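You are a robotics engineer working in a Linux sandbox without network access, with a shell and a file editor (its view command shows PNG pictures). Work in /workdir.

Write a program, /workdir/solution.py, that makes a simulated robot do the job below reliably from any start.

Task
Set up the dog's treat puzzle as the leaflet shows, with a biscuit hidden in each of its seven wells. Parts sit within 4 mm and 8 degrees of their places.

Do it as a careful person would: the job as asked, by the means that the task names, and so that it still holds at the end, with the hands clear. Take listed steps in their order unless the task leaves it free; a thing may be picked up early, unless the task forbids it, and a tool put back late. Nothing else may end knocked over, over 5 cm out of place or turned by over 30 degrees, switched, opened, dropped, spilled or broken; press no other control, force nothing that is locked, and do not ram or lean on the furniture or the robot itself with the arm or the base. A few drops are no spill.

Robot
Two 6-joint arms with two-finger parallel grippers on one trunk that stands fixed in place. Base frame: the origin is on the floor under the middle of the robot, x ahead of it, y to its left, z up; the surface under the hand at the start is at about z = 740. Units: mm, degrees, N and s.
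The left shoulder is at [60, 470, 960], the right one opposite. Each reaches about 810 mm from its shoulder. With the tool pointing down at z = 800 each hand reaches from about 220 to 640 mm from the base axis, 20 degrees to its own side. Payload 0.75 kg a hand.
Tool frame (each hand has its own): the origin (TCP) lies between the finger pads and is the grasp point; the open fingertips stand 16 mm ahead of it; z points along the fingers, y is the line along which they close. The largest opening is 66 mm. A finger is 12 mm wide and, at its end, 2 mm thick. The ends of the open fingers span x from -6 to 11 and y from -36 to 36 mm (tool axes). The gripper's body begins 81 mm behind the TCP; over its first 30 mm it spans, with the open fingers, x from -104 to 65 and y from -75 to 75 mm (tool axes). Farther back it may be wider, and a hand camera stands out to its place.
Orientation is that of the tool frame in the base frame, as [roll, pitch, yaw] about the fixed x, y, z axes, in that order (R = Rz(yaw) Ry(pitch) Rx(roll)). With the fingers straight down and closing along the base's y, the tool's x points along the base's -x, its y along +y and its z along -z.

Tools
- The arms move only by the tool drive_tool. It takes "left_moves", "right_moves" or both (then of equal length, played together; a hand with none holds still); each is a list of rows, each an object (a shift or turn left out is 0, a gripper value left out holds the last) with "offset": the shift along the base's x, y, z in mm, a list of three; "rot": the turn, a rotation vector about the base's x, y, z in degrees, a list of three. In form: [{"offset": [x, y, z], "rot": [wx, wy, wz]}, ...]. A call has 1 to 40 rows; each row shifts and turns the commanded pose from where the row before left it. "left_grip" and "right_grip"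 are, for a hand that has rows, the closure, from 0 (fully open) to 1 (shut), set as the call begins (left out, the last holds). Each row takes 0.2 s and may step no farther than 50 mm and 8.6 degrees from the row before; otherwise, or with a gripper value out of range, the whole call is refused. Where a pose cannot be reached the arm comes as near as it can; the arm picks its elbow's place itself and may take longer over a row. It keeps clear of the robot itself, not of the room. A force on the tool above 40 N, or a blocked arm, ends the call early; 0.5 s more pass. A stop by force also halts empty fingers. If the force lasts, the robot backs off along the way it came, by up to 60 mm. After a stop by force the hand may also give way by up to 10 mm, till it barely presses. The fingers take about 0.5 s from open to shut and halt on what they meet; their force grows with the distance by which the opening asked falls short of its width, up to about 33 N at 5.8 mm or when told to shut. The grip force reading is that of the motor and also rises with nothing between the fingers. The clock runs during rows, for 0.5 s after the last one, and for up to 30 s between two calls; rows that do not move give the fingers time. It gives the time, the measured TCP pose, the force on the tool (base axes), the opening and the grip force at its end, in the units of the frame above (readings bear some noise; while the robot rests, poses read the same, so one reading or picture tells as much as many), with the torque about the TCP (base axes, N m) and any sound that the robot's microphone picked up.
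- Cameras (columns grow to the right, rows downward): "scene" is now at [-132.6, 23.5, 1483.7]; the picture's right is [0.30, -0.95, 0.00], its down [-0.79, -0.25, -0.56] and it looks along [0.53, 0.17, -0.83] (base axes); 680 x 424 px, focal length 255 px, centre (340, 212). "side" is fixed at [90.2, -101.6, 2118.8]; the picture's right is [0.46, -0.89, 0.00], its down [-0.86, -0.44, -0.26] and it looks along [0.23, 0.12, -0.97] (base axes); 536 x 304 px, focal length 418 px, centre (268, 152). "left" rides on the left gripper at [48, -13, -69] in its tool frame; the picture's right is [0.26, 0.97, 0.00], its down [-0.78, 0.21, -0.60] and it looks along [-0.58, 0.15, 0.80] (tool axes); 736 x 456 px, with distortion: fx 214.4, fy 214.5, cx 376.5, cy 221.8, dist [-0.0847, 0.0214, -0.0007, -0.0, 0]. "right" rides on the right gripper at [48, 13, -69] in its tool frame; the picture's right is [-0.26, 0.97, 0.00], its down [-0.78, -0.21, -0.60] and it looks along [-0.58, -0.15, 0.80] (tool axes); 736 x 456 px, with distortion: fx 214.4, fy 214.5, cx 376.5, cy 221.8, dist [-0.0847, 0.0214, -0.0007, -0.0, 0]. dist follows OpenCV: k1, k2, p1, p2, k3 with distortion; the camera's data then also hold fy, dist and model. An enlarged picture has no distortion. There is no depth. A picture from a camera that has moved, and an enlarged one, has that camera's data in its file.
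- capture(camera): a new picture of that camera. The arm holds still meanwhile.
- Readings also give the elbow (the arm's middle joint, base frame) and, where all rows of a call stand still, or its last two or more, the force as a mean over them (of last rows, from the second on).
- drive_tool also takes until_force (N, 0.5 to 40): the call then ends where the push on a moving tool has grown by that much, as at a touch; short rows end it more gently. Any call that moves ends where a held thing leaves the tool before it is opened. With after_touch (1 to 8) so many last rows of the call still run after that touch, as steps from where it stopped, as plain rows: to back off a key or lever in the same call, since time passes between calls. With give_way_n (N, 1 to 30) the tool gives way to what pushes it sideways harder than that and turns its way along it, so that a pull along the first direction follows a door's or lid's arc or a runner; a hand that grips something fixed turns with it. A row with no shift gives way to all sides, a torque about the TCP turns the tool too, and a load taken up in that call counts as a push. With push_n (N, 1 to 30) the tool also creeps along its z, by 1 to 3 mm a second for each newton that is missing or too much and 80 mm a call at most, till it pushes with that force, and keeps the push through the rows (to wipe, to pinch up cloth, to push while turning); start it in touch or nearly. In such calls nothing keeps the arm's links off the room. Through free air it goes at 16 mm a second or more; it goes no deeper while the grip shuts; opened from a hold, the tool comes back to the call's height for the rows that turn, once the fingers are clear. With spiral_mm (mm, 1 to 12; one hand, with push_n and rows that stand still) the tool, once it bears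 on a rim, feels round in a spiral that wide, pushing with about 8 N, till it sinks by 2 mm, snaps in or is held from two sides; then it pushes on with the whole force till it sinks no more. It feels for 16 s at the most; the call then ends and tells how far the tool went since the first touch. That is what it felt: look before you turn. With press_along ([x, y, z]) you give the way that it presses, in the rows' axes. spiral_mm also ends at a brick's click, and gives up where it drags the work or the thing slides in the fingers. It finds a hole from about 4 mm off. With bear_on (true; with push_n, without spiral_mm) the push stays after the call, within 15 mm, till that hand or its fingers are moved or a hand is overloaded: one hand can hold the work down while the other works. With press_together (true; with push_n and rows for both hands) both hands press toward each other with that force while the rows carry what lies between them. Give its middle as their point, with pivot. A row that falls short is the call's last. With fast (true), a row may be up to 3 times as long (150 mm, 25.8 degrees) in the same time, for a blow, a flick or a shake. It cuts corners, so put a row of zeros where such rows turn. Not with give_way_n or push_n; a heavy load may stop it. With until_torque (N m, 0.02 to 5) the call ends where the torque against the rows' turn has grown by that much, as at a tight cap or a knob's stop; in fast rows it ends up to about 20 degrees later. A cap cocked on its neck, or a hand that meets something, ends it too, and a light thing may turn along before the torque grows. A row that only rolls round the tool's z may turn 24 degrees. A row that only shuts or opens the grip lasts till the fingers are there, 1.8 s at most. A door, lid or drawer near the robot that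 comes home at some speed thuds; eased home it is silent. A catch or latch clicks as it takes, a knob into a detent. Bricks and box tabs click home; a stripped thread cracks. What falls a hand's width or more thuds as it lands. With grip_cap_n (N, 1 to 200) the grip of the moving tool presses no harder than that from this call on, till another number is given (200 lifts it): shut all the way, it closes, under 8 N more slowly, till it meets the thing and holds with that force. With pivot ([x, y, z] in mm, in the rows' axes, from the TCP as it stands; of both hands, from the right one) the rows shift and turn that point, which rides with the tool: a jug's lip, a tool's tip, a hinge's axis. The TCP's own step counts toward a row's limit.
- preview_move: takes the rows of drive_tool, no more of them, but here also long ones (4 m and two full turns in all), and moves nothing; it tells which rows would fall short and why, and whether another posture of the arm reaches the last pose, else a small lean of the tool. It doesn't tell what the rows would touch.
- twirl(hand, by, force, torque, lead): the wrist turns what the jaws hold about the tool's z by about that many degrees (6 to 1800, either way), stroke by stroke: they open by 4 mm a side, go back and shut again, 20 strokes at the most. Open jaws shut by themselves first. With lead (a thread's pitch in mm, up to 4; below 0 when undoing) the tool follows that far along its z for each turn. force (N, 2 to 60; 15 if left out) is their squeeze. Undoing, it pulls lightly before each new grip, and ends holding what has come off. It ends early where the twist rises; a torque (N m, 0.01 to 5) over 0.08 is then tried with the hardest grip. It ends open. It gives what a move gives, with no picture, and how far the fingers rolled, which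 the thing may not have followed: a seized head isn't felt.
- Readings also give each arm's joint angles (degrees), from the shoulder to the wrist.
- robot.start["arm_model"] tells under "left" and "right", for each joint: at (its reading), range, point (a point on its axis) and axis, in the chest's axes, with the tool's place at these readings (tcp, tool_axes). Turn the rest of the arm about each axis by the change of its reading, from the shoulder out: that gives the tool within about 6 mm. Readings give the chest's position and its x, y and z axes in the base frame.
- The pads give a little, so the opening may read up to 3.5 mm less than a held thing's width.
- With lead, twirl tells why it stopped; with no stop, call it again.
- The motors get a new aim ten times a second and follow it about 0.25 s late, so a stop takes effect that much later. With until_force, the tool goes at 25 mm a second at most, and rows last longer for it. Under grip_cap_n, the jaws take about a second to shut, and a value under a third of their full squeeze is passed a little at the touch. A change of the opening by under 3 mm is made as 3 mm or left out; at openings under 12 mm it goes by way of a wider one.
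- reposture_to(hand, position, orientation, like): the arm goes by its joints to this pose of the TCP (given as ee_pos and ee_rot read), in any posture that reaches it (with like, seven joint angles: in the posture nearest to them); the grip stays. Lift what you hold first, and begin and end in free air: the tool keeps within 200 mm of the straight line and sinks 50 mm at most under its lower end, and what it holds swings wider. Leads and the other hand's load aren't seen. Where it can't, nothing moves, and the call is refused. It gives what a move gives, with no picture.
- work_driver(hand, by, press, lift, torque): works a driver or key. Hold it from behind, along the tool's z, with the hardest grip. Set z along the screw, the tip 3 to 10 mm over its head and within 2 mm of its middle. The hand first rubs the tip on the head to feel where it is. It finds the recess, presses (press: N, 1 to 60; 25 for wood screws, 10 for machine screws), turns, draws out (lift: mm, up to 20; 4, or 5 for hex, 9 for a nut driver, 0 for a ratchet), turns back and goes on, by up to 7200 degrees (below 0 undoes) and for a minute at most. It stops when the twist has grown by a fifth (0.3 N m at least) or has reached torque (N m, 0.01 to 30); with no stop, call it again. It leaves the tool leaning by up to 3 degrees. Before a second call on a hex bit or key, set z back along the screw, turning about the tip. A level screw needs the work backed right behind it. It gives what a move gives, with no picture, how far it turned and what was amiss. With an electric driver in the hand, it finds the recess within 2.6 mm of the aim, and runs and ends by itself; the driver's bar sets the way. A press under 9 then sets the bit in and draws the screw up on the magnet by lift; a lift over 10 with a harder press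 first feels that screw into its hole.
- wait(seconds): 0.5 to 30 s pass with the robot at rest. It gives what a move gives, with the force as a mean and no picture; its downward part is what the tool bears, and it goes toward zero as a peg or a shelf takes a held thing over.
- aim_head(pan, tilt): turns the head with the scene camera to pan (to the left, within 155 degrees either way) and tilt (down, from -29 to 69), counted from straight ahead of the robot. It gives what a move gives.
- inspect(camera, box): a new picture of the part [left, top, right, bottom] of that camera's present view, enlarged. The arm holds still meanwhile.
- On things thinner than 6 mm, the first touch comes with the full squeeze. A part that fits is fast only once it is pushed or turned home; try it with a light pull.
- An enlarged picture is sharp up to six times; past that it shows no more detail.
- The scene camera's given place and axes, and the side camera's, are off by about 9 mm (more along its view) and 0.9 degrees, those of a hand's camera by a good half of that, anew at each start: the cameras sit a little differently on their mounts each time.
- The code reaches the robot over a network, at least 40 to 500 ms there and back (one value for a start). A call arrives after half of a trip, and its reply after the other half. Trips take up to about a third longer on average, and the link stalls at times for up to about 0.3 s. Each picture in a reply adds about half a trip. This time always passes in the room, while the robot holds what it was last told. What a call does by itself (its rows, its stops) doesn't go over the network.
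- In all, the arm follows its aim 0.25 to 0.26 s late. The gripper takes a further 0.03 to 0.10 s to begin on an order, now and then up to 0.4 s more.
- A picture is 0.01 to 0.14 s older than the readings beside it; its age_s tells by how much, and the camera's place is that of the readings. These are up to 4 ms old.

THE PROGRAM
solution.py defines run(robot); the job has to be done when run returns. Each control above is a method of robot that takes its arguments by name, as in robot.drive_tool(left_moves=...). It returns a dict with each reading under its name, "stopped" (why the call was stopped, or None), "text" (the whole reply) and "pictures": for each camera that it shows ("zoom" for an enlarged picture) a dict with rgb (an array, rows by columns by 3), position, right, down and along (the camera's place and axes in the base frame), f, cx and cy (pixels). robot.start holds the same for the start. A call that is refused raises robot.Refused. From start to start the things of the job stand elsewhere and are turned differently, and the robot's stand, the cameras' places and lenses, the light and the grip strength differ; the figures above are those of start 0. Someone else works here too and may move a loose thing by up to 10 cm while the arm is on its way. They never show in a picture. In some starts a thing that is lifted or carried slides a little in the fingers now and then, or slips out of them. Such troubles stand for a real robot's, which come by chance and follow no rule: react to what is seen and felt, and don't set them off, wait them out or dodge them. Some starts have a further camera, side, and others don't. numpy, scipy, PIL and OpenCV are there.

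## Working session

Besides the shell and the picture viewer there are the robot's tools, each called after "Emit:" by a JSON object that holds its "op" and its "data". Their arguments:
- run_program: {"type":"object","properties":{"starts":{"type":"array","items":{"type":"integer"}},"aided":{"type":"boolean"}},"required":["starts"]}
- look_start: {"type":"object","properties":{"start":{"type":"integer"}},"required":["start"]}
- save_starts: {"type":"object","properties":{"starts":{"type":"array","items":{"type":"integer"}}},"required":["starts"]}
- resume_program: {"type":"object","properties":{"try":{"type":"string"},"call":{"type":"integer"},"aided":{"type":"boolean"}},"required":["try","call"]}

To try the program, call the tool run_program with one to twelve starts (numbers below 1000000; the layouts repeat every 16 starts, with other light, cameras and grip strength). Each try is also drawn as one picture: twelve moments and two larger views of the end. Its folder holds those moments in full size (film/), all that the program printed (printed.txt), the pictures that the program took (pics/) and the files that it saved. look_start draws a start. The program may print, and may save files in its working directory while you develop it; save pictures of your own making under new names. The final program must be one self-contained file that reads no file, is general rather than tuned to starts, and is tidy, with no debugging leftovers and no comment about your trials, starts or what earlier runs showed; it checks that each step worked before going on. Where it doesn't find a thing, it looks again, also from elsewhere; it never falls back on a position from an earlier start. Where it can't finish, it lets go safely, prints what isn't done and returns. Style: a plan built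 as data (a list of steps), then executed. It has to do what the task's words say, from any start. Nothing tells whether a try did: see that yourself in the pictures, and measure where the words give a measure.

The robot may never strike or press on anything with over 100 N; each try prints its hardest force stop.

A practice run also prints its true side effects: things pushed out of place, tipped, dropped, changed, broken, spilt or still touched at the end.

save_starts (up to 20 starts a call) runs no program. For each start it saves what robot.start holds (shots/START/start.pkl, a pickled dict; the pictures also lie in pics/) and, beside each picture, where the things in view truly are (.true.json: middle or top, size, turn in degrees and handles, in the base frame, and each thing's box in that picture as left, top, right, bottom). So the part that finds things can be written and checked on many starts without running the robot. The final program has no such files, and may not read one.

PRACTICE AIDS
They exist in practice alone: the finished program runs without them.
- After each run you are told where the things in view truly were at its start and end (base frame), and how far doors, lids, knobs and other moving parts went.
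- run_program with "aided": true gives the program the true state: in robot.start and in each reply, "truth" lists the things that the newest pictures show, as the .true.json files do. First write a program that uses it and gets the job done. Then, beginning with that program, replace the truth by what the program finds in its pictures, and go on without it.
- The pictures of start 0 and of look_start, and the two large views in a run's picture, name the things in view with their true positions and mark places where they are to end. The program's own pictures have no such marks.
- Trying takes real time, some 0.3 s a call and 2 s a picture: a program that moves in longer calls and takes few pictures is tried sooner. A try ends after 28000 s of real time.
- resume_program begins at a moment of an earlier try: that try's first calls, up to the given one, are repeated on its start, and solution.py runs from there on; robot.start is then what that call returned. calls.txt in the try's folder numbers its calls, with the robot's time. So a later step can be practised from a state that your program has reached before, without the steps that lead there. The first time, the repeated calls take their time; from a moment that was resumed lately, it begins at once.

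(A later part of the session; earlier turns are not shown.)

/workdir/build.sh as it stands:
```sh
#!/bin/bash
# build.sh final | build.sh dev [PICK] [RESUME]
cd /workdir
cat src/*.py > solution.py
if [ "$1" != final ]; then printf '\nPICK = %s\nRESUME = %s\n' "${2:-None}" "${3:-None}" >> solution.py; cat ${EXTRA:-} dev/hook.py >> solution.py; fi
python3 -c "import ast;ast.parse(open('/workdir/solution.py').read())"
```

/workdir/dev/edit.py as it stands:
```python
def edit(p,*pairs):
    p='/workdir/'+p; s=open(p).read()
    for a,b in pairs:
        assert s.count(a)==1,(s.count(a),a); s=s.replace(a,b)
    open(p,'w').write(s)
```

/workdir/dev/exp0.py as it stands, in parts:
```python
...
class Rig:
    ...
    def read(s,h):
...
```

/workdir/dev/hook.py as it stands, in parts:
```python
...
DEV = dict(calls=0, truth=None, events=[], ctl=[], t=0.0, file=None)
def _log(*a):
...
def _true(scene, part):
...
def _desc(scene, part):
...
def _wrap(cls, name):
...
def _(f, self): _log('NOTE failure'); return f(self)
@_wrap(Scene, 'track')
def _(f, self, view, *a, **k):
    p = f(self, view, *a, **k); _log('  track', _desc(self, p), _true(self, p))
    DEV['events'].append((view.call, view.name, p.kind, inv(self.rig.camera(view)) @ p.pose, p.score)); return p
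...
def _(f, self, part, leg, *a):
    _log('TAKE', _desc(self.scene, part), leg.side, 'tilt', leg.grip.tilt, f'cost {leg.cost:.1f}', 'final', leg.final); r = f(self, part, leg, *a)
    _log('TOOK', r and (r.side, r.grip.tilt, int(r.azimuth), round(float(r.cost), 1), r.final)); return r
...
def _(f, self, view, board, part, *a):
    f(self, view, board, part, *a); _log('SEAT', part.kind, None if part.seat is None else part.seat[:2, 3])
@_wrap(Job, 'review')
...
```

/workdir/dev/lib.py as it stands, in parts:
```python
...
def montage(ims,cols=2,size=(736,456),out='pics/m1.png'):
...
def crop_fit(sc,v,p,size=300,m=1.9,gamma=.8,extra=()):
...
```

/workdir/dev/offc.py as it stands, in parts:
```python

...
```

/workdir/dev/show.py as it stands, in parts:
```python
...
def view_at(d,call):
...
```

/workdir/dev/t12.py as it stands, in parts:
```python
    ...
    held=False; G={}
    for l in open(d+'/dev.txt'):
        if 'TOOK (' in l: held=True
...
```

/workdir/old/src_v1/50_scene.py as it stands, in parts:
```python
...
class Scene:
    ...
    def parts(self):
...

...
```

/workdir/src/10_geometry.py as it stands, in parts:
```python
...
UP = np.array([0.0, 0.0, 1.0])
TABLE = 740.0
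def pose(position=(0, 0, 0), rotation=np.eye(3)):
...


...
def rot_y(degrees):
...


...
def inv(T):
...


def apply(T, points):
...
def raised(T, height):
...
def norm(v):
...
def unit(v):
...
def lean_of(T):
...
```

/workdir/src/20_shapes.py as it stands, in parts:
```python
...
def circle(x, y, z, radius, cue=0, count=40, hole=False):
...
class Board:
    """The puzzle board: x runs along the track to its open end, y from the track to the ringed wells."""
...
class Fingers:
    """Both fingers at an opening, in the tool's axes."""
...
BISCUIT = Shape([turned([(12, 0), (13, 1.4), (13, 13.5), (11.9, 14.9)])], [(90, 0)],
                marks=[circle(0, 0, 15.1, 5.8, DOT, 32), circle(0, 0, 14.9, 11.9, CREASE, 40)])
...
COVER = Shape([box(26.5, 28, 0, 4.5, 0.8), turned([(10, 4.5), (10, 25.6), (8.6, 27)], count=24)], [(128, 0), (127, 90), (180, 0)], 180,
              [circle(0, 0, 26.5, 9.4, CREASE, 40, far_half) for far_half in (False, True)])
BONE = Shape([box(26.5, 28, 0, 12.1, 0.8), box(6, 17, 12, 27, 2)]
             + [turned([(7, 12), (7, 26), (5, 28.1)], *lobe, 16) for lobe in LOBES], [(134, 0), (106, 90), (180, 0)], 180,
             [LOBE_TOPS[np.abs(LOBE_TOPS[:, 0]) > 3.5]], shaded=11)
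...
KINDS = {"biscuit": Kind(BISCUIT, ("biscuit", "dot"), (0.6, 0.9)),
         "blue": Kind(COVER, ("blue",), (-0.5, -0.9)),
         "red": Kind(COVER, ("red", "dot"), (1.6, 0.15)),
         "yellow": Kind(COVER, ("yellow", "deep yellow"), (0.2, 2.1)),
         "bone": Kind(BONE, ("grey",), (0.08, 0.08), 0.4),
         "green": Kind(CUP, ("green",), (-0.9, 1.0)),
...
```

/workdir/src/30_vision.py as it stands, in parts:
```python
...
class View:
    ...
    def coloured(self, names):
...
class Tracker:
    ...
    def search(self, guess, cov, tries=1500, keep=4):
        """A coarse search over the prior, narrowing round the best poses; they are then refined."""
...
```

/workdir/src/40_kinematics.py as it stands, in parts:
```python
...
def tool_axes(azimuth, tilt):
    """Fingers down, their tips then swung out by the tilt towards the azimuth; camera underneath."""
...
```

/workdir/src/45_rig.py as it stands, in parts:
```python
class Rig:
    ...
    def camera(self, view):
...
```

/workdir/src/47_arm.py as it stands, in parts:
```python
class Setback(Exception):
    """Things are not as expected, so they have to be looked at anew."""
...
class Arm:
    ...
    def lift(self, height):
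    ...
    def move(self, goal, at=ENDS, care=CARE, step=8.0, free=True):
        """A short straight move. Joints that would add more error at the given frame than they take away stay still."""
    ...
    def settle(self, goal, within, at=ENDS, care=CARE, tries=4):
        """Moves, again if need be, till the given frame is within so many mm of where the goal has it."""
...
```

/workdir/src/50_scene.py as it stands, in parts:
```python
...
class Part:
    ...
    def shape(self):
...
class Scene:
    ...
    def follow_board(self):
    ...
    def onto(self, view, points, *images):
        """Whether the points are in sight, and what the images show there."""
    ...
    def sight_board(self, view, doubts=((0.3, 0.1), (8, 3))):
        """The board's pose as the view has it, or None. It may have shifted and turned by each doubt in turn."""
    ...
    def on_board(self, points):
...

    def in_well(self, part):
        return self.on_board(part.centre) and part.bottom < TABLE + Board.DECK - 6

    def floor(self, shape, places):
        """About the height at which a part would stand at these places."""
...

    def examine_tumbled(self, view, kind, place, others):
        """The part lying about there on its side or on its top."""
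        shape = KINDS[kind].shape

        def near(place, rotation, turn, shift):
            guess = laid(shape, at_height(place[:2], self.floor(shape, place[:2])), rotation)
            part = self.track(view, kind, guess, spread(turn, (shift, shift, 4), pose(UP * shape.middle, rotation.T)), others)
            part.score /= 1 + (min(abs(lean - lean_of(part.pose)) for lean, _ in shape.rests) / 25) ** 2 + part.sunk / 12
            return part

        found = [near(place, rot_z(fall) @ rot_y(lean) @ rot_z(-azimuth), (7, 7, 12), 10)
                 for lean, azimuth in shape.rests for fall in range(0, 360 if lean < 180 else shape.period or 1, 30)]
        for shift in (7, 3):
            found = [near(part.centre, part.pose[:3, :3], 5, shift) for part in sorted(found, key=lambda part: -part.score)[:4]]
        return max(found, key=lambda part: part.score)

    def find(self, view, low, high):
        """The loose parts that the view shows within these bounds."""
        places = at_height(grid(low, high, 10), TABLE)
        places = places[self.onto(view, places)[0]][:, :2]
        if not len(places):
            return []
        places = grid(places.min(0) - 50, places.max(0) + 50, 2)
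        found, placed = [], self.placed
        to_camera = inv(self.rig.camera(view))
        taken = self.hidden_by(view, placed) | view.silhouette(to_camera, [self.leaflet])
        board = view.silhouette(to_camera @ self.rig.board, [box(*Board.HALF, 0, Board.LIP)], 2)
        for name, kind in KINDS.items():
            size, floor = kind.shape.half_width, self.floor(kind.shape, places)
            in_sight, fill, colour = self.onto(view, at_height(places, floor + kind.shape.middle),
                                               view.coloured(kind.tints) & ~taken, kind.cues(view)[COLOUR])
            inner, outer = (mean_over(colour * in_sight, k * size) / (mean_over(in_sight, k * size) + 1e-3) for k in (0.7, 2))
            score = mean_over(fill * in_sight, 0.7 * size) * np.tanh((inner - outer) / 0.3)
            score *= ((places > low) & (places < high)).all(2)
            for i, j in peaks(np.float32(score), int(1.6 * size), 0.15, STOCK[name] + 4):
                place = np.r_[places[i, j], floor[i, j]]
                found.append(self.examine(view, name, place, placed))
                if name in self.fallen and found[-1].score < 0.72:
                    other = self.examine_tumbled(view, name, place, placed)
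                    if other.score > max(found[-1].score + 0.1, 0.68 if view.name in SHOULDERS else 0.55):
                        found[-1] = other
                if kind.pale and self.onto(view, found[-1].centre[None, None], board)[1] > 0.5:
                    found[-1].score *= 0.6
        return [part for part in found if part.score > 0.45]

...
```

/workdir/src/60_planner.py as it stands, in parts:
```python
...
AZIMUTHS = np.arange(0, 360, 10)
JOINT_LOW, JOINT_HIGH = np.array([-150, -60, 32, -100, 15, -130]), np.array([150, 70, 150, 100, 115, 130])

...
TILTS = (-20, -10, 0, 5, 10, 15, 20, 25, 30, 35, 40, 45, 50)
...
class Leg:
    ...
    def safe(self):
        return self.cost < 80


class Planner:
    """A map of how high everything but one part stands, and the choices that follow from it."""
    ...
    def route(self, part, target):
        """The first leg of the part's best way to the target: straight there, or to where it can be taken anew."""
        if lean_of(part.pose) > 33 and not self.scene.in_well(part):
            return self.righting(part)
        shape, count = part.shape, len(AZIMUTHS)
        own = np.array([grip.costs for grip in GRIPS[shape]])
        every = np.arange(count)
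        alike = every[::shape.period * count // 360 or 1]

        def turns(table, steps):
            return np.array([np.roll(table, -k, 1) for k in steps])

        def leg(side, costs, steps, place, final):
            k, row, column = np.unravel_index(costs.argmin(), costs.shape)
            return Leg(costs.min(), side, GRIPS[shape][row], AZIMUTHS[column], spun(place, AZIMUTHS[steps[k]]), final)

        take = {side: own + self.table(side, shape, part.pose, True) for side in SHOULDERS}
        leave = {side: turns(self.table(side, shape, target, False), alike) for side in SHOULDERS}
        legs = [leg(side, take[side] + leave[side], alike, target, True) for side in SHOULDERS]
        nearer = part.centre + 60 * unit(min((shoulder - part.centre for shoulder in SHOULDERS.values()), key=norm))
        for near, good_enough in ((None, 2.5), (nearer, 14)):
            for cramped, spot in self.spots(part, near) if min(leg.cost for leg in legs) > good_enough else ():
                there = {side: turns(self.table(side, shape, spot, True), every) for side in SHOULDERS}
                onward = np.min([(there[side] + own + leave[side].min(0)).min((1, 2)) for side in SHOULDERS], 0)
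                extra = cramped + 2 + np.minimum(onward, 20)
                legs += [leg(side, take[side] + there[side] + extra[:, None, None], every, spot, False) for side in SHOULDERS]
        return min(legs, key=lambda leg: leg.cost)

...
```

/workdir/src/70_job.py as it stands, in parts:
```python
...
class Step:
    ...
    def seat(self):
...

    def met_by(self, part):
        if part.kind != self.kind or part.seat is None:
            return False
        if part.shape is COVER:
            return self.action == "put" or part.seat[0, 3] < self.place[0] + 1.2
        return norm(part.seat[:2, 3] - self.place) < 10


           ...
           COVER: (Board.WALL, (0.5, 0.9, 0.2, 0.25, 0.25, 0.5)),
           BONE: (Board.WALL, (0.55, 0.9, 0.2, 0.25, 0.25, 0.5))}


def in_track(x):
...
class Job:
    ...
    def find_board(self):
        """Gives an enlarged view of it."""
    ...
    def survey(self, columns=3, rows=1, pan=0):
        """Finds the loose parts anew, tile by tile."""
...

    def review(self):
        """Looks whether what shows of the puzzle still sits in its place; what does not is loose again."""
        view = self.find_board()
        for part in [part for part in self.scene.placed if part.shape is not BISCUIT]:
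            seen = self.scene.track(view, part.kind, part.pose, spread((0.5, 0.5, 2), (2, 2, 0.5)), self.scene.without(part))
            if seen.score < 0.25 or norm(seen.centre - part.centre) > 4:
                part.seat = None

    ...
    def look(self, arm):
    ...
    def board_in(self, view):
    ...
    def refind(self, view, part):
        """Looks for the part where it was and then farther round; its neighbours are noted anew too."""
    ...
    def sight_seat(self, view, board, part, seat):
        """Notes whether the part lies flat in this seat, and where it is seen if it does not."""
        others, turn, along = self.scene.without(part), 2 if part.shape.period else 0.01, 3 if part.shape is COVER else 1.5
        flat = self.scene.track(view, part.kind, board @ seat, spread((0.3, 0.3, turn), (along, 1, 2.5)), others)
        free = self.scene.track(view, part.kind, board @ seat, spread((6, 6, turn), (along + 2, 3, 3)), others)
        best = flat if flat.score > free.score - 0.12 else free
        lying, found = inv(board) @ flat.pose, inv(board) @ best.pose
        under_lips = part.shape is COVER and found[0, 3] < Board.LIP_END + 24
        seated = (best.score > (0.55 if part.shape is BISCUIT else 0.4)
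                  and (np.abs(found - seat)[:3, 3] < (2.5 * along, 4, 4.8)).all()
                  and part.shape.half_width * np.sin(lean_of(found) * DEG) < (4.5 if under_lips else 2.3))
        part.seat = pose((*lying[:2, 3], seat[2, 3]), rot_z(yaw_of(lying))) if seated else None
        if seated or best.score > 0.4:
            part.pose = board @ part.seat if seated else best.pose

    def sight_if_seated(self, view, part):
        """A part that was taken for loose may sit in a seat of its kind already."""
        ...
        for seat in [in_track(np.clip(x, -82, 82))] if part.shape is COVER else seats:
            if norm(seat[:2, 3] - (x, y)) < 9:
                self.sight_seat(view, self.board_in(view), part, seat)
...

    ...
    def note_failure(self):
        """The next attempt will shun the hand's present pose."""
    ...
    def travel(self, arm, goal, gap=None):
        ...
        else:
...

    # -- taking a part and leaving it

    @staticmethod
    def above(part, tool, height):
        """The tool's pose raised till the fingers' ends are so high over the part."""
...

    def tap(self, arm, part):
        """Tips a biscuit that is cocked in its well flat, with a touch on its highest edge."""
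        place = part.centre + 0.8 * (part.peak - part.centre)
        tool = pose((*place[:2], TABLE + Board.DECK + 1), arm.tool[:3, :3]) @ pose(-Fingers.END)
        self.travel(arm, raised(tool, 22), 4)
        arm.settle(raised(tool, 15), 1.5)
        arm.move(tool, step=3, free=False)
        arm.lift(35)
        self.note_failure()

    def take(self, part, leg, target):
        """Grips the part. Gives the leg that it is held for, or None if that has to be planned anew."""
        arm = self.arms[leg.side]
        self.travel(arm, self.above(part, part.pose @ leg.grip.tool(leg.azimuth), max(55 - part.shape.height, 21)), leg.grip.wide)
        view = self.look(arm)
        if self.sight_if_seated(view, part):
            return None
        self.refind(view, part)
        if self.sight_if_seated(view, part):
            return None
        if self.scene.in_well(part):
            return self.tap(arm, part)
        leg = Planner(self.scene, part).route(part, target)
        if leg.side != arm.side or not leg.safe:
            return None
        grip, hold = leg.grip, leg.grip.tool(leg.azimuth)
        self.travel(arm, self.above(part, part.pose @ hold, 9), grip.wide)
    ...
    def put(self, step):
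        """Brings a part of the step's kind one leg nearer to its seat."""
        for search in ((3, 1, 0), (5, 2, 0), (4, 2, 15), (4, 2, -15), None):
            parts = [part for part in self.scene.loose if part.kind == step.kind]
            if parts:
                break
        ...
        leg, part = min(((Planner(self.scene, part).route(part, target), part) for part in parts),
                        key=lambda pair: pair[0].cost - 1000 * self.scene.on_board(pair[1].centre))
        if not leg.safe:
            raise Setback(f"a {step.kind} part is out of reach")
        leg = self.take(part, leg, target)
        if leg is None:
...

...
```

```bash
cd /workdir && cat dev/lib.py | head -40 && python3 - <<'EOF'
import sys; sys.path.insert(0,'dev')
from edit import edit
edit('src/50_scene.py',
('''    def examine_tumbled(self, view, kind, place, others):
        """The part lying about there on its side or on its top."""
''','''    def examine_tumbled(self, view, kind, place, others, rests, doubt):
        """The part lying about there in one of these ways."""
'''),
("for lean, _ in shape.rests) / 25)","for lean, _ in rests) / 25)"),
('''(7, 7, 12), 10)
                 for lean, azimuth in shape.rests for fall''','''(7, 7, 12), doubt)
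                 for lean, azimuth in rests for fall'''),
("        for shift in (7, 3):\n            found = [near(part.centre, part.pose[:3, :3], 5, shift)","        for share in (0.7, 0.3):\n            found = [near(part.centre, part.pose[:3, :3], 5, share * doubt)"),
("self.examine_tumbled(view, name, place, placed)","self.examine_tumbled(view, name, place, placed, kind.shape.rests, 10)"))
EOF
cat > dev/t17.py <<'EOF'
"""cocked search on logged seat views"""
from show import *
import time
COCKED=[(30,0),(50,0),(70,0),(88,0)]
def cases(d):
    L=open('runs/'+d+'/dev.txt').read().split('\n'); out=[]
    for i,l in enumerate(L):
        if 'SEAT biscuit' in l:
            call=int(l[1:l.index(']')]); a,b=L[i-2],L[i-1]
            sc=[float(x.split()[3]) for x in (a,b)]
            at=[float(x) for x in re.search(r'at \[(.*?)\]',a).group(1).split()]
            out.append((call,sc,at,b.split('true')[-1],l.split('biscuit')[1]))
    return out
ims=[]
for d in sys.argv[2:]:
    for call,scs,at,true,res in cases(d):
        if max(scs)>float(sys.argv[1]): continue
        sc,v,ev=view_at('runs/'+d,call); B=sc.sight_board(v)
        if B is None: continue
        well=min(Board.TRACK_WELLS+Board.RING_WELLS,key=lambda w:norm(np.subtract(w,at[:2])))
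        place=apply(B,(*well,0)); others=[p for p in sc.parts if norm((p.centre-place)[:2])>20]
        t=time.time(); p=sc.examine_tumbled(v,'biscuit',place,others,COCKED,2.5)
        print(d,call,scs,res,'-> cocked %.2f lean %.0f'%(p.score,lean_of(p.pose)),apply(inv(B),p.centre).round(1),'true',true,'%.1fs'%(time.time()-t),flush=True)
        if len(ims)<12: ims.append(crop_fit(sc,v,p))
montage(ims,4,(300,300))
EOF
python3 dev/t17.py 0.72 020_start8 020_start11 2>&1 | cut -c1-170
```

```text
import glob,pickle,json,sys,os,time
for _f in sorted(glob.glob('/workdir/src/*.py')): exec(compile(open(_f).read(),_f,'exec'))
np.set_printoptions(precision=2,suppress=True,linewidth=170)
def loadpic(path):
    c=json.load(open(path+'.json')); c['rgb']=cv2.imread(path+'.png')[...,::-1].copy(); return c
def overlay(tr,T,im=None,col=(0,0,255)):
    im=tr.view.rgb[...,::-1].copy() if im is None else im
    for u in tr.edges(T)[1]: cv2.circle(im,tuple(np.round(u).astype(int)),1,col,-1)
    return im
def montage(ims,cols=2,size=(736,456),out='pics/m1.png'):
    ims=[cv2.resize(i,size,interpolation=cv2.INTER_AREA) for i in ims]; ims+=[ims[0]*0]*(-len(ims)%cols)
    cv2.imwrite('/workdir/'+out,np.vstack([np.hstack(ims[k:k+cols]) for k in range(0,len(ims),cols)]))
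def truth(s):
    th={}
    for f in glob.glob(f'/workdir/shots/{s%16}/pics/*.true.json'):
        for t in json.load(open(f))['things']: th[(t['name'],tuple(t['centre']))]=t
    return list(th.values())
def true_board(s):
    t=[t for t in truth(s) if 'board' in t['name']][0]; return pose(t['centre'][:2]+[740],rot_z(t['yaw']))
def load_rig(s,st):
    rig=Rig(st); rig.x,rig.P,rig.mounts,rig.tints=pickle.load(open('/workdir/dev/rigs.pkl','rb'))[s]; return rig
def kind_of(t):
    return [k for k in('biscuit','blue','red','yellow','bone','green','orange','board') if k in t['name']][0]
def tpose(t,W=np.eye(4)): return W@pose(t['centre'][:2]+[t['foot_top_z'][0]],rot_z(t['yaw'] or 0))
def crop_fit(sc,v,p,size=300,m=1.9,gamma=.8,extra=()):
    T=inv(sc.rig.camera(v))@p.pose; c=v.pixels(T,UP*p.shape.height/2); w=m*p.shape.radius*v.lens['f']/T[2,3]; k=size/2/w
    im=cv2.warpAffine(v.rgb[...,::-1].copy(),np.array([[k,0,size/2-k*c[0]],[0,k,size/2-k*c[1]]]),(size,size),flags=cv2.INTER_CUBIC); im=(255*(im/255.)**gamma).astype(np.uint8)
    for u in sc.tracker(v,p.kind,p.pose,[]).edges(T)[1]: cv2.circle(im,tuple(np.round((u-c)*k+size/2).astype(int)),1,(0,0,255),-1)
    cv2.putText(im,f'{p.kind} {p.score:.2f} t{lean_of(p.pose):.0f}',(4,16),0,.5,(255,0,0),2); return im
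020_start8 46 [0.47, 0.48]  None -> cocked 0.68 lean 75 [-97.1  45.5  24.9] true  [-97.   47.   16.6] tilt 73 5.6s
020_start8 48 [0.38, 0.43]  None -> cocked 0.64 lean 70 [-96.7  46.   23.8] true  [-97.   47.   16.6] tilt 73 5.6s
020_start8 83 [0.2, 0.2]  None -> cocked 0.38 lean 45 [-92.2  49.3  34.4] true  [-97.   46.   15.6] tilt 90 5.3s
020_start8 85 [0.22, 0.23]  None -> cocked 0.44 lean 24 [-90.9  47.3  31.6] true  [-97.   46.   15.6] tilt 90 5.6s
020_start8 105 [0.19, 0.34]  None -> cocked 0.41 lean 25 [-96.2  40.5  34.7] true  [-98.   46.   15.6] tilt 90 5.5s
020_start8 121 [0.2, 0.22]  None -> cocked 0.46 lean 19 [-103.1   43.1   37. ] true  [-98.   46.   15.6] tilt 90 5.8s
020_start8 136 [0.15, 0.18]  None -> cocked 0.39 lean 93 [-96.4  45.8  24.7] true  [-98.   46.   15.6] tilt 90 5.6s
020_start8 152 [0.15, 0.15]  None -> cocked 0.43 lean 89 [-91.9  42.6  34.2] true  [-98.   46.   15.6] tilt 90 5.3s
020_start8 168 [0.2, 0.22]  None -> cocked 0.38 lean 51 [-97.   51.6  35.3] true  [-98.   46.   15.6] tilt 90 5.4s
020_start8 168 [0.2, 0.21]  None -> cocked 0.38 lean 51 [-97.   51.6  35.3] true  [-98.   46.   15.6] tilt 90 5.4s
020_start11 48 [0.46, 0.55]  None -> cocked 0.71 lean 39 [-95.6  46.8  22. ] true  [-95.   46.7  15.6] tilt 38 5.9s
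020_start11 50 [0.5, 0.52]  None -> cocked 0.68 lean 26 [-95.9  46.5  24.1] true  [-95.   46.7  15.6] tilt 38 6.0s
020_start11 50 [0.49, 0.53]  None -> cocked 0.68 lean 26 [-95.9  46.5  24.1] true  [-95.   46.7  15.6] tilt 38 5.5s
020_start11 88 [0.25, 0.33]  None -> cocked 0.74 lean 83 [-80.7 -42.2  25.4] true  [-80.1 -41.5  16.6] tilt 76 5.4s
020_start11 90 [0.32, 0.31]  None -> cocked 0.84 lean 88 [-80.5 -42.5  24.7] true  [-80.1 -41.5  16.6] tilt 76 5.4s
020_start11 130 [0.39, 0.48]  None -> cocked 0.70 lean 71 [-80.5 -41.9  25.9] true  [-80.1 -41.5  16.6] tilt 76 5.4s
020_start11 146 [0.34, 0.42]  None -> cocked 0.61 lean 89 [-80.7 -43.   25.6] true  [-80.1 -41.5  16.6] tilt 76 5.5s
020_start11 162 [0.41, 0.39]  None -> cocked 0.68 lean 70 [-80.7 -41.9  27.8] true  [-80.1 -41.5  16.6] tilt 76 6.2s
020_start11 178 [0.36, 0.43]  None -> cocked 0.62 lean 91 [-80.9 -42.8  26.5] true  [-80.1 -41.5  16.6] tilt 76 6.2s
```

View /workdir/pics/m1.png

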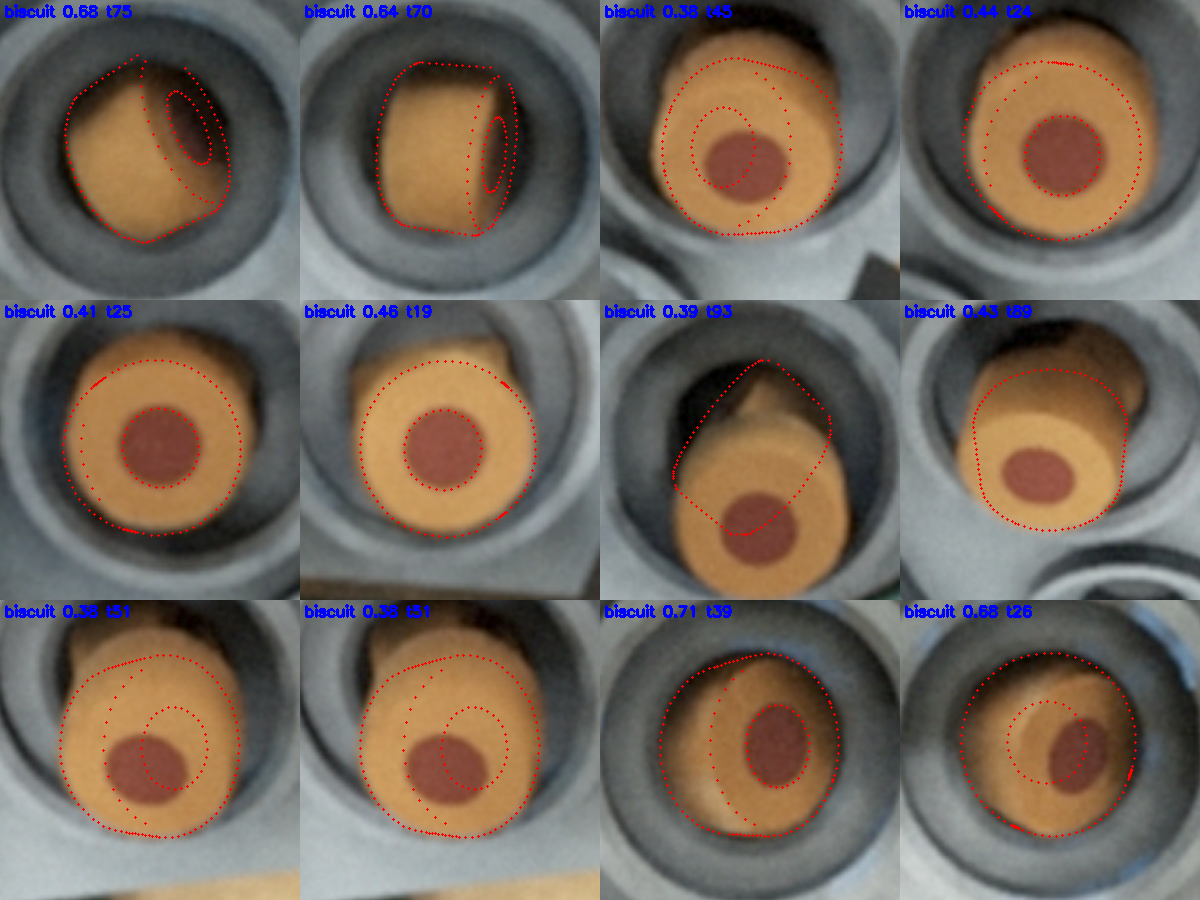

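```bash
cd /workdir && python3 dev/t17.py 0.76 014_start8 014_start9 014_start10 014_start11 014_start12 014_start13 014_start14 014_start15 2>&1 | cut -c1-170; grep -h -B2 "SEAT biscuit" runs/014*/dev.txt | grep track | awk '{print $4}' | paste - - | awk '{print ($1>$2-0.12)?$1:$2}' | sort -n | tr '\n' ' '
```

```text
014_start8 119 [0.7, 0.73]  [-26.9 -44.2] -> cocked 0.83 lean 90 [-26.8 -46.   21. ] true  [-27.  -45.    9.6] tilt 0 5.9s
014_start10 118 [0.69, 0.73]  [-31.9  44.8] -> cocked 0.80 lean 72 [-31.2  43.5  19.4] true  [-31.8  44.5   9.6] tilt 0 5.6s
014_start11 180 [0.54, 0.61]  None -> cocked 0.63 lean 71 [95.2 43.6 19.6] true  [95.4 45.5  9.6] tilt 0 5.1s
014_start12 45 [0.74, 0.74]  [-96.2  45.2] -> cocked 0.62 lean 93 [-95.   46.7  18.1] true  [-96.   46.    9.6] tilt 0 5.7s
014_start12 134 [0.71, 0.75]  [-27.4 -43.1] -> cocked 0.68 lean 27 [-27.1 -39.3  15.4] true  [-28.  -43.    9.6] tilt 0 6.0s
014_start12 153 [0.69, 0.73]  [ 26.8 -44.1] -> cocked 0.77 lean 91 [ 27.  -45.1  21.1] true  [ 26.  -44.    9.6] tilt 0 6.0s
014_start12 201 [0.62, 0.74]  [31.7 45.2] -> cocked 0.78 lean 84 [30.2 43.6 21.3] true  [32.  45.   9.6] tilt 0 5.6s
014_start12 219 [0.48, 0.54]  None -> cocked 0.66 lean 66 [94.9 42.6 20. ] true  [95.  44.   9.6] tilt 0 5.2s
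014_start12 221 [0.72, 0.75]  [96.2 45. ] -> cocked 0.79 lean 85 [98.5 44.8 21.5] true  [95.  44.   9.6] tilt 0 5.5s
014_start13 42 [0.72, 0.75]  [-96.8  45.7] -> cocked 0.66 lean 93 [-95.9  46.6  19.1] true  [-96.2  45.1   9.6] tilt 0 5.8s
014_start14 100 [0.59, 0.74]  [-31.4  45. ] -> cocked 0.78 lean 87 [-30.2  43.6  20.7] true  [-31.   46.    9.6] tilt 0 5.3s
014_start14 153 [0.67, 0.75]  [31.6 45.1] -> cocked 0.59 lean 86 [29.9 46.6 19. ] true  [31.  45.   9.6] tilt 0 5.7s
0.48 0.54 0.67 0.67 0.69 0.69 0.69 0.70 0.70 0.71 0.71 0.72 0.72 0.72 0.72 0.72 0.72 0.73 0.73 0.74 0.74 0.74 0.75 0.75 0.75 0.75 0.75 0.76 0.76 0.76 0.76 0.76 0.77 0.77 0.77 0.77 0.77 0.78 0.78 0.78 0.78 0.78 0.78 0.78 0.79 0.79 0.79 0.80 0.80 0.81 0.81 0.82 0.83 0.83 0.83 0.84 0.85 0.86 
```

```bash
cd /workdir && python3 - <<'EOF'
import sys; sys.path.insert(0,'dev')
from edit import edit
edit('src/70_job.py',
('''    def met_by(self, part):
        if part.kind != self.kind or part.seat is None:
            return False
        if part.shape is COVER:
            return self.action == "put" or part.seat[0, 3] < self.place[0] + 1.2
        return norm(part.seat[:2, 3] - self.place) < 10
''','''    def holds(self, part):
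        """Whether the part is in this step's seat, if only cocked."""
        return part.kind == self.kind and part.seat is not None and (part.shape is COVER or norm(part.seat[:2, 3] - self.place) < 20)

    def met_by(self, part):
        return self.holds(part) and lean_of(part.seat) < 1 and (self.action == "put" or part.seat[0, 3] < self.place[0] + 1.2)
'''),
('''           BONE: (Board.WALL, (0.55, 0.9, 0.2, 0.25, 0.25, 0.5))}
''','''           BONE: (Board.WALL, (0.55, 0.9, 0.2, 0.25, 0.25, 0.5))}
COCKED = [(lean, 0) for lean in (30, 50, 70, 88)]     # the ways in which a biscuit can lean in its well
'''),
('''    def review(self):
''','''    def check_wells(self, view):
        """A biscuit may have fallen into a well unseen; it counts as cocked till a hand has looked."""
        for step in self.undone:
            if step.kind == "biscuit" and not any(map(step.holds, self.scene.parts)):
                mouth = apply(self.rig.board, circle(*step.place, Board.DECK - 1, 7)[None, :, :3][0])[None]
                if self.scene.onto(view, mouth, view.coloured(KINDS[step.kind].tints))[1].mean() > 0.6:
                    self.scene.parts.append(Part(step.kind, None, seat=step.seat @ pose(rotation=rot_y(30))))
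        self.scene.follow_board()

    def review(self):
'''),
('''(0.55 if part.shape is BISCUIT else 0.4)''','''(0.6 if part.shape is BISCUIT else 0.4)'''),
('''        if seated or best.score > 0.4:
            part.pose = board @ part.seat if seated else best.pose
''','''        if part.shape is BISCUIT and not seated:
            best = self.scene.examine_tumbled(view, part.kind, (board @ seat)[:3, 3], others, COCKED, 2.5)
            if best.score > 0.42 and best.bottom < TABLE + Board.DECK - 8 and norm((best.centre - (board @ seat)[:3, 3])[:2]) < 6:
                part.seat = inv(board) @ best.pose
        if seated or best.score > 0.42:
            part.pose = board @ part.seat if seated else best.pose
'''),
("            if norm(seat[:2, 3] - (x, y)) < 9:","            if norm(seat[:2, 3] - (x, y)) < 13:"),
('''    # -- taking a part and leaving it
''','''    def poise(self, part, points, gap):
        """The arm and the poses, all turned alike, that best bring the fingers' ends to these points by the part."""
        planner, choices = Planner(self.scene, part), []
        for (side, arm), tilt in itertools.product(self.arms.items(), TILTS):
            tools = pose(np.array(points)[:, None], tool_axes(AZIMUTHS, tilt)) @ pose(-Fingers.END)
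            costs = np.max([planner.costs(side, at, gap) for at in tools], 0) + (tilt / 25) ** 2 + 2 * (arm is not self.out)
            choices.append((costs.min(), arm, tools[:, costs.argmin()]))
        cost, arm, tools = min(choices, key=lambda choice: choice[0])
        if cost > SAFE_COST:
            raise Setback(f"a {part.kind} part is out of reach")
        return arm, tools

    def look_down_on(self, part):
        arm, (tool,) = self.poise(part, [part.centre + 45 * UP], 45)
        self.travel(arm, tool, 45)
        return self.look(arm)

    # -- taking a part and leaving it
'''),
('''    def tap(self, arm, part):
        """Tips a biscuit that is cocked in its well flat, with a touch on its highest edge."""
        place = part.centre + 0.8 * (part.peak - part.centre)
        tool = pose((*place[:2], TABLE + Board.DECK + 1), arm.tool[:3, :3]) @ pose(-Fingers.END)
        self.travel(arm, raised(tool, 22), 4)
        arm.settle(raised(tool, 15), 1.5)
        arm.move(tool, step=3, free=False)
        arm.lift(35)
        self.note_failure()

    def take(self, part, leg, target):
        """Grips the part. Gives the leg that it is held for, or None if that has to be planned anew."""
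        arm = self.arms[leg.side]
        self.travel(arm, self.above(part, part.pose @ leg.grip.tool(leg.azimuth), max(55 - part.shape.height, 21)), leg.grip.wide)
        view = self.look(arm)
        if self.sight_if_seated(view, part):
            return None
        self.refind(view, part)
        if self.sight_if_seated(view, part):
            return None
        if self.scene.in_well(part):
            return self.tap(arm, part)
        leg = Planner(self.scene, part).route(part, target)
        if leg.side != arm.side or not leg.safe:
            return None
''','''    def tip_flat(self, part, seat):
        """Tips a biscuit that is cocked in its well, with a stroke of the shut fingers against its raised half."""
        view = self.look_down_on(part)
        board = self.board_in(view)
        self.sight_seat(view, board, part, seat)
        if part.seat is None or lean_of(part.seat) < 1:
            return
        face = part.pose[:3, 2] * np.sign(part.pose[2, 2])
        end = apply(board, (*seat[:2, 3], Board.DECK + 1)) - 8 * unit(face * (1, 1, 0))
        arm, (start, end) = self.poise(part, [end + 22 * face + 3 * UP, end], 4)
        self.travel(arm, self.above(part, start, 9), 4)
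        arm.settle(self.above(part, start, 6), 1.5)
        arm.move(start)
        arm.move(end, step=3, free=False)
        arm.lift(35)
        self.note_failure()

    def take(self, part, leg, target):
        """Grips the part. Gives the leg that it is held for, or None if that has to be planned anew."""
        if leg.safe:
            hover = self.above(part, part.pose @ leg.grip.tool(leg.azimuth), max(55 - part.shape.height, 21))
            self.travel(self.arms[leg.side], hover, leg.grip.wide)
        view, arm = self.look(self.out) if leg.safe else self.look_down_on(part), self.out
        if self.sight_if_seated(view, part):
            return None
        self.refind(view, part)
        if self.sight_if_seated(view, part):
            return None
        leg = Planner(self.scene, part).route(part, target)
        if not leg.safe:
            raise Setback(f"a {part.kind} part is out of reach")
        if leg.side != arm.side:
            return None
'''),
('''        """Brings a part of the step's kind one leg nearer to its seat."""
''','''        """Brings a part of the step's kind one leg nearer to its seat."""
        for part in filter(step.holds, self.scene.parts):
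            return self.tip_flat(part, step.seat)
'''),
('''                        key=lambda pair: pair[0].cost - 1000 * self.scene.on_board(pair[1].centre))
        if not leg.safe:
            raise Setback(f"a {step.kind} part is out of reach")
''','''                        key=lambda pair: (not self.scene.on_board(pair[1].centre), pair[0].cost))
'''),
('''        self.find_board()
        self.survey()
''','''        self.check_wells(self.find_board())
        self.survey()
'''))
edit('src/70_job.py',("apply(self.rig.board, circle(*step.place, Board.DECK - 1, 7)[None, :, :3][0])[None]","apply(self.rig.board, circle(*step.place, Board.DECK - 1, 7)[:, :3])[None]"))
edit('src/60_planner.py',
("JOINT_LOW, JOINT_HIGH =","SAFE_COST = 80\nJOINT_LOW, JOINT_HIGH ="),
("return self.cost < 80","return self.cost < SAFE_COST"),
("if lean_of(part.pose) > 33 and not self.scene.in_well(part):","if lean_of(part.pose) > 33:"))
edit('src/50_scene.py',
('''    def in_well(self, part):
        return self.on_board(part.centre) and part.bottom < TABLE + Board.DECK - 6

''',''))
edit('dev/hook.py',
("leg.side, 'tilt', leg.grip.tilt,","leg.side, 'tilt', leg.grip and leg.grip.tilt,"),
("None if part.seat is None else part.seat[:2, 3])","None if part.seat is None else (part.seat[:2, 3], round(lean_of(part.seat))))"),
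("""@_wrap(Scene, 'track')
def _(f, self, view, *a, **k):
    p = f(self, view, *a, **k); _log(""","""@_wrap(Scene, 'examine_tumbled')
def _(f, self, view, *a, **k):
    DEV['quiet'] = True; p = f(self, view, *a, **k); DEV['quiet'] = False
    if view.name != 'scene': _log('  tumbled', _desc(self, p), _true(self, p)); DEV['events'].append((view.call, view.name, p.kind, inv(self.rig.camera(view)) @ p.pose, p.score))
    return p
@_wrap(Job, 'check_wells')
def _(f, self, view):
    n = len(self.scene.parts); f(self, view)
    for p in self.scene.parts[n:]: _log('WELL filled', p.seat[:2, 3])
@_wrap(Scene, 'track')
def _(f, self, view, *a, **k):
    p = f(self, view, *a, **k)
    if DEV.get('quiet'): return p
    _log("""))
EOF
grep -n "in_well" src/* dev/*.py; EXTRA=dev/offc.py ./build.sh dev "(0,1)" "'/workdir/runs/020_start11/state88.pkl'"; ls runs/020_start11/*.pkl | head; sed -n 86,91p runs/020_start11/calls.txt | cut -c1-150
```

```text
runs/020_start11/events.pkl
runs/020_start11/looks.pkl
runs/020_start11/raw.pkl
runs/020_start11/state103.pkl
runs/020_start11/state111.pkl
runs/020_start11/state119.pkl
runs/020_start11/state127.pkl
runs/020_start11/state144.pkl
runs/020_start11/state159.pkl
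runs/020_start11/state176.pkl
86 234.8 s drive_tool
87 236.9 s drive_tool
88 237.0 s capture
89 242.1 s drive_tool
90 242.1 s capture
91 251.0 s drive_tool
```

```bash
cd /workdir && EXTRA=dev/offc.py ./build.sh dev "(0,1,2,3,4)" "'/workdir/runs/020_start11/state88.pkl'"
```

```text
(no output)
```

Emit:
{"op": "resume_program", "data": {"try": "020_start11", "call": 88, "aided": true}}

```text
start 11: the program ran to its end; ended at 528 s after 96 calls; force stops 0; side effects: none; picture: runs/021_start11/film.png
truly, at the start (base frame, mm): dog puzzle board middle [439.0, 31.0, 759.0], turned -86.0 degrees; round dog biscuit middle [504.0, -295.0, 754.0], turned 162.0 degrees; round dog biscuit middle [270.0, -184.0, 747.0], turned 65.0 degrees; round dog biscuit middle [595.0, -92.0, 747.0], turned -16.0 degrees; round dog biscuit middle [289.0, -285.0, 747.0], turned 63.0 degrees; round dog biscuit middle [402.0, -230.0, 754.0], turned 90.0 degrees; round dog biscuit middle [293.0, -74.0, 747.0], turned 64.0 degrees; round dog biscuit middle [475.0, -220.0, 754.0], turned -87.0 degrees; blue sliding cover middle [400.0, 276.0, 760.0], turned 115.0 degrees; red sliding cover middle [454.0, 491.0, 753.0], turned 104.0 degrees; yellow sliding cover middle [315.0, 214.0, 760.0], turned 82.0 degrees; bone stop block middle [297.0, 356.0, 760.0], turned 149.0 degrees; green hiding cup middle [628.0, 491.0, 762.0], turned -28.0 degrees; orange hiding cup middle [707.0, 385.0, 762.0], turned -108.0 degrees; orange hiding cup middle [443.0, -159.0, 769.0], turned -148.0 degrees; green hiding cup middle [630.0, -509.0, 762.0], turned 153.0 degrees
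truly, at the end (base frame, mm): dog puzzle board middle [437.0, 33.0, 759.0], turned -86.0 degrees; round dog biscuit middle [387.0, 110.0, 757.0], turned -76.0 degrees; round dog biscuit middle [270.0, -184.0, 747.0], turned 65.0 degrees; round dog biscuit middle [481.0, 67.0, 757.0], turned 37.0 degrees; round dog biscuit middle [289.0, -285.0, 747.0], turned 63.0 degrees; round dog biscuit middle [396.0, 2.0, 757.0], turned 71.0 degrees; round dog biscuit middle [476.0, 130.0, 757.0], turned 105.0 degrees; round dog biscuit middle [391.0, 57.0, 757.0], turned -118.0 degrees; blue sliding cover middle [400.0, 276.0, 760.0], turned 115.0 degrees; red sliding cover middle [454.0, 491.0, 753.0], turned 104.0 degrees; yellow sliding cover middle [315.0, 214.0, 760.0], turned 82.0 degrees; bone stop block middle [297.0, 356.0, 760.0], turned 149.0 degrees; green hiding cup middle [628.0, 491.0, 762.0], turned -28.0 degrees; orange hiding cup middle [707.0, 385.0, 762.0], turned -108.0 degrees; orange hiding cup middle [443.0, -159.0, 769.0], turned -148.0 degrees; green hiding cup middle [630.0, -509.0, 762.0], turned 153.0 degrees
```

```bash
cd /workdir && dev/sq 021_start11 88 125 "board\|found [^b]" | head -70; grep "SPOILT\|SEAT\|SETBACK\|STEP\|tumbled" runs/021_start11/dev.txt | cut -c1-150 | tail -32
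```

```text
[88] STEP 1 put biscuit to (-81.0, -43.0) t 0 cpu 1 real 0
[88] TAKE biscuit 0.60 at [-85.2 -51.1 30.4] lean 3.7 yaw -40.2 left tilt 0 cost 1.6 final True
[89] follow left [380. 112. 841.] -> [0.1 -0.1 1.7 -0. -0.2 0.3] q [-48. 35. 80. 0. 67. -54.]
[90] track biscuit 0.31 at [-81.5 -42.1 12.7] lean 0.0 yaw -0.0 true [-80.1 -41.5 16.6] tilt 76
[90] track biscuit 0.35 at [-81.8 -41. 10.7] lean 2.5 yaw 0.0 true [-80.1 -41.5 16.6] tilt 76
[90] tumbled biscuit 0.88 at [-83.4 -49.7 25.4] lean 88.1 yaw 68.1 true [-80.1 -41.5 16.6] tilt 76
[90] SEAT biscuit (array([-83.6, -49.6]), 88)
[90] TOOK None
[90] STEP 1 put biscuit to (-81.0, -43.0) t 242 cpu 9 real 14
[91] follow left [386.5 106.2 825.7] -> [-0.9 0.2 -0.4 0.1 0.2 0.4] q [-48. 36. 82. -1. 61. 0.]
[92] track biscuit 0.34 at [-81. -42.4 10.5] lean 0.1 yaw -0.0 true [-80.1 -41.5 16.6] tilt 76
[92] track biscuit 0.34 at [-80.8 -42.5 10. ] lean 3.9 yaw -0.0 true [-80.1 -41.5 16.6] tilt 76
[92] tumbled biscuit 0.83 at [-83.7 -48.9 23.5] lean 84.2 yaw 64.8 true [-80.1 -41.5 16.6] tilt 76
[92] SEAT biscuit (array([-83.5, -48.8]), 84)
[93] follow left [398.4 101. 801.8] -> [-1. 0.4 -0.2 0. -0.1 0.2] q [-47. 40. 79. -1. 59. 11.]
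[94] move left [1. -0.4 -2.8 -0. 0.1 -0.2] -> [-0.8 0.1 -1. -0.1 -0.1 -0.4] F [1.4 -2.4 2.7]
[95] move left [0.8 -0.1 -9.8 0.1 0.1 0.4] -> [-0.5 0.7 -1.5 0.1 0.2 -0.2] F [-3.9 4.3 2.2]
[96] move left [-19.6 8. -3.8 -0.1 -0.2 0.2] -> [2.9 -0.9 1.7 3.8 3.5 0.1] F [-2.6 4.6 1.6]
[97] follow left [381.1 108.7 819.4] -> [-1.5 -0.4 0. 0.1 -0.2 0. ] q [-48. 39. 78. -1. 66. 10.]
[97] NOTE failure
[97] STEP 1 put biscuit to (-81.0, -43.0) t 274 cpu 15 real 48
[98] follow left [388.2 109.5 824.3] -> [1.1 -1.3 2.5 -0.1 -0. -0.1] q [-47. 36. 82. -1. 61. -59.]
[99] track biscuit 0.74 at [-81.8 -45.3 10.9] lean 0.1 yaw 0.2 true [-80.3 -44.5 9.6] tilt 0
[99] track biscuit 0.74 at [-81.9 -45. 11.1] lean 1.5 yaw 0.2 true [-80.3 -44.5 9.6] tilt 0
[99] SEAT biscuit (array([-80.7, -43.8]), 0)
[99] STEP 2 put biscuit to (-32.0, 46.0) t 280 cpu 16 real 54
[99] TAKE biscuit 0.85 at [127.1 150.9 -0.1] lean 5.1 yaw 86.4 right tilt 30 cost 3.3 final True
[100] follow left [260. 520. 1020.] -> [2.4 1.6 2.5 0.3 -0.3 0.3] q [14. -29. 124. -1. 83. 12.]
[101] follow right [587.9 -88.3 810.9] -> [-1.6 2. 1.2 0.1 0. -0.1] q [36. 54. 55. -0. 42. 10.]
[102] found biscuit 0.69 at [214.9 149.1 -1.5] lean 1.2 yaw 86.4 true [215.9 149.3 -0.5] tilt 0
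[102] found biscuit 0.69 at [215.2 149.5 -1.9] lean 0.0 yaw 86.4 true [215.9 149.3 -0.5] tilt 0
[103] follow right [589.5 -174.4 776.8] -> [0.5 -0.8 2.6 -0.1 -0.2 0. ] q [33. 48. 76. -23. 28. 43.]
[104] track biscuit 0.72 at [214.9 150.5 -1. ] lean 0.4 yaw 86.4 true [215.9 149.3 -0.5] tilt 0
[105] move right [-0.2 1.1 -15.7 -0.1 0.5 -0. ] -> [0.5 -0.2 0. 0.4 -0.7 0.2] F [1.4 1.2 2. ]
[106] gap 0 -> 25.2 force 5.1 moved [-0.3 -0.2 -1.6]
[106] TOOK ('right', 30, 10, 3.7, True)
[107] follow right [475.6 67.2 814.1] -> [-0.6 -1.4 -2.1 -0.5 0.3 0. ] q [52. 58. 49. 0. 39. 1.]
[108] track biscuit 0.88 at [-34.5 50.9 48.8] lean 1.1 yaw -50.2 true [-32.6 50.4 50.5] tilt 1
[109] move right [-3.9 -1. -16.3 -0.2 0.5 0.3] -> [0.9 -0. -3.3 -0.8 0. 0.1] F [-7.6 -12.9 0.9]
[110] move right [-0.9 0. 3.3 0.8 -0. -0.1] -> [1.1 1.2 1.5 -0.5 0. 0.1] F [9.1 12.4 -4.2]
[111] track biscuit 0.66 at [-34.3 47.7 34. ] lean 0.4 yaw -49.9 true [-32.8 46.4 35.5] tilt 0
[111] track biscuit 0.66 at [-33.9 47.3 34.2] lean 0.8 yaw -49.9 true [-32.8 46.4 35.5] tilt 0
[111] track biscuit 0.66 at [-33.7 47.1 34.4] lean 0.7 yaw -49.9 true [-32.8 46.4 35.5] tilt 0
[112] move right [-2.5 -3.4 -13.9 -0.1 0.4 -0.1] -> [0.4 1.1 2.8 -0.5 0.1 -0. ] F [2.5 2.9 4.8]
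[113] track biscuit 0.70 at [-31.8 45.5 23. ] lean 1.0 yaw -50.0 true [-31. 44.3 24.6] tilt 1
[113] track biscuit 0.71 at [-31.6 45.1 23.2] lean 1.1 yaw -50.0 true [-31. 44.3 24.6] tilt 1
[113] track biscuit 0.70 at [-31.6 45. 23.3] lean 1.1 yaw -50.0 true [-31. 44.3 24.6] tilt 1
[114] move right [0. 0. 6.2 0. 0. 0. ] -> [0.1 0.2 -2.9 -0.2 0.2 0. ] F [0.3 0.6 -4.1]
[115] move right [1.6 -4.7 0. 0. 0. 0. ] -> [-1.3 2.5 2.2 -0.2 -0.1 -0.1] F [9.1 12.2 -4.5]
[115] SPOILT ('biscuit', (np.float64(-32.0), np.float64(46.0))) 5
[115] FIT biscuit True 9
[116] gap 33 -> 33.2 force 0.2 moved [0.1 -0.6 0.3]
[117] follow right [471.7 60.6 823.5] -> [1.2 -0.7 -0.2 -0.1 0. 0.1] q [52. 57. 48. 0. 44. 1.]
[118] track biscuit 0.74 at [-30.8 45.9 10.2] lean 0.0 yaw -50.0 true [-30.8 46.3 9.6] tilt 0
[118] track biscuit 0.80 at [-31.4 46.7 9.9] lean 2.8 yaw -50.0 true [-30.8 46.3 9.6] tilt 0
[118] SEAT biscuit (array([-30.8, 46.1]), 0)
[118] STEP 3 put biscuit to (-27.0, -43.0) t 328 cpu 24 real 111
[118] TAKE biscuit 0.90 at [252.8 20. 7.1] lean 0.0 yaw 86.1 right tilt 15 cost 2.3 final True
[119] follow right [467.5 -219. 817.5] -> [1. -0.3 1.7 0.4 -0.3 0.1] q [32. 27. 101. -1. 33. 6.]
[120] found biscuit 0.84 at [254.3 20. 7.7] lean 0.0 yaw 86.1 true [255. 20.3 6.5] tilt 0
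[121] follow right [467.8 -220.7 787.1] -> [1.2 0.6 2.3 0.2 -0.4 0.1] q [30. 31. 101. 9. 31. -25.]
[122] track biscuit 0.87 at [254.4 19.8 7.8] lean 0.1 yaw 86.1 true [255. 20.3 6.5] tilt 0
[123] move right [-1. -0.6 -5.7 -0.1 0.5 -0.1] -> [-0.4 0.6 1.1 0.9 0.4 0.3] F [-1.8 -0.7 2.6]
[124] move right [0.4 -0.6 -13.6 -0.9 -0.4 -0.3] -> [-0.9 0.1 -0. 0.8 0.7 0. ] F [-1.5 -0.6 3.1]
[125] gap 0 -> 25.2 force 6.0 moved [-0.2 1.4 -0.6]
[125] TOOK ('right', 15, 50, 2.3, True)

[88] STEP 1 put biscuit to (-81.0, -43.0) t 0 cpu 1 real 0
[90]   tumbled biscuit 0.88 at [-83.4 -49.7  25.4] lean 88.1 yaw 68.1 true [-80.1 -41.5  16.6] tilt 76
[90] SEAT biscuit (array([-83.6, -49.6]), 88)
[90] STEP 1 put biscuit to (-81.0, -43.0) t 242 cpu 9 real 14
[92]   tumbled biscuit 0.83 at [-83.7 -48.9  23.5] lean 84.2 yaw 64.8 true [-80.1 -41.5  16.6] tilt 76
[92] SEAT biscuit (array([-83.5, -48.8]), 84)
[97] STEP 1 put biscuit to (-81.0, -43.0) t 274 cpu 15 real 48
[99] SEAT biscuit (array([-80.7, -43.8]), 0)
[99] STEP 2 put biscuit to (-32.0, 46.0) t 280 cpu 16 real 54
[115] SPOILT ('biscuit', (np.float64(-32.0), np.float64(46.0))) 5
[118] SEAT biscuit (array([-30.8,  46.1]), 0)
[118] STEP 3 put biscuit to (-27.0, -43.0) t 328 cpu 24 real 111
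[134] SPOILT ('biscuit', (np.float64(-27.0), np.float64(-43.0))) 6.5
[137]   tumbled biscuit 0.85 at [-29.9 -49.1  19.6] lean 51.3 yaw 69.8 true [-27.1 -43.2  16.6] tilt 57
[137] SEAT biscuit (array([-30., -49.]), 51)
[137] STEP 3 put biscuit to (-27.0, -43.0) t 366 cpu 34 real 163
[139]   tumbled biscuit 0.51 at [-29.  -50.9  22.6] lean 88.5 yaw 82.1 true [-27.1 -43.2  16.6] tilt 57
[139] SEAT biscuit (array([-28.8, -51. ]), 89)
[144] STEP 3 put biscuit to (-27.0, -43.0) t 397 cpu 40 real 196
[146]   tumbled biscuit 0.66 at [-28.8 -51.1  21.4] lean 77.8 yaw 75.5 true [-27.1 -43.2  15.6] tilt 37
[146] SEAT biscuit (array([-28.8, -51. ]), 78)
[152] STEP 3 put biscuit to (-27.0, -43.0) t 434 cpu 45 real 228
[154] SEAT biscuit (array([-27.2, -43.6]), 0)
[154] STEP 4 put biscuit to (27.0, -43.0) t 440 cpu 46 real 234
[169] SPOILT ('biscuit', (np.float64(27.0), np.float64(-43.0))) 8
[172]   tumbled biscuit 0.91 at [ 32.5 -48.7  25. ] lean 87.6 yaw -45.0 true [ 27.1 -42.   16.6] tilt 67
[172] SEAT biscuit (array([ 32.6, -48.7]), 88)
[172] STEP 4 put biscuit to (27.0, -43.0) t 482 cpu 56 real 293
[174]   tumbled biscuit 0.83 at [ 32.4 -47.6  23.1] lean 74.6 yaw -35.4 true [ 27.1 -42.   16.6] tilt 67
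[174] SEAT biscuit (array([ 32.5, -47.4]), 75)
[178] STEP 4 put biscuit to (27.0, -43.0) t 512 cpu 63 real 325
[180] SEAT biscuit (array([ 27.3, -43.3]), 0)
```

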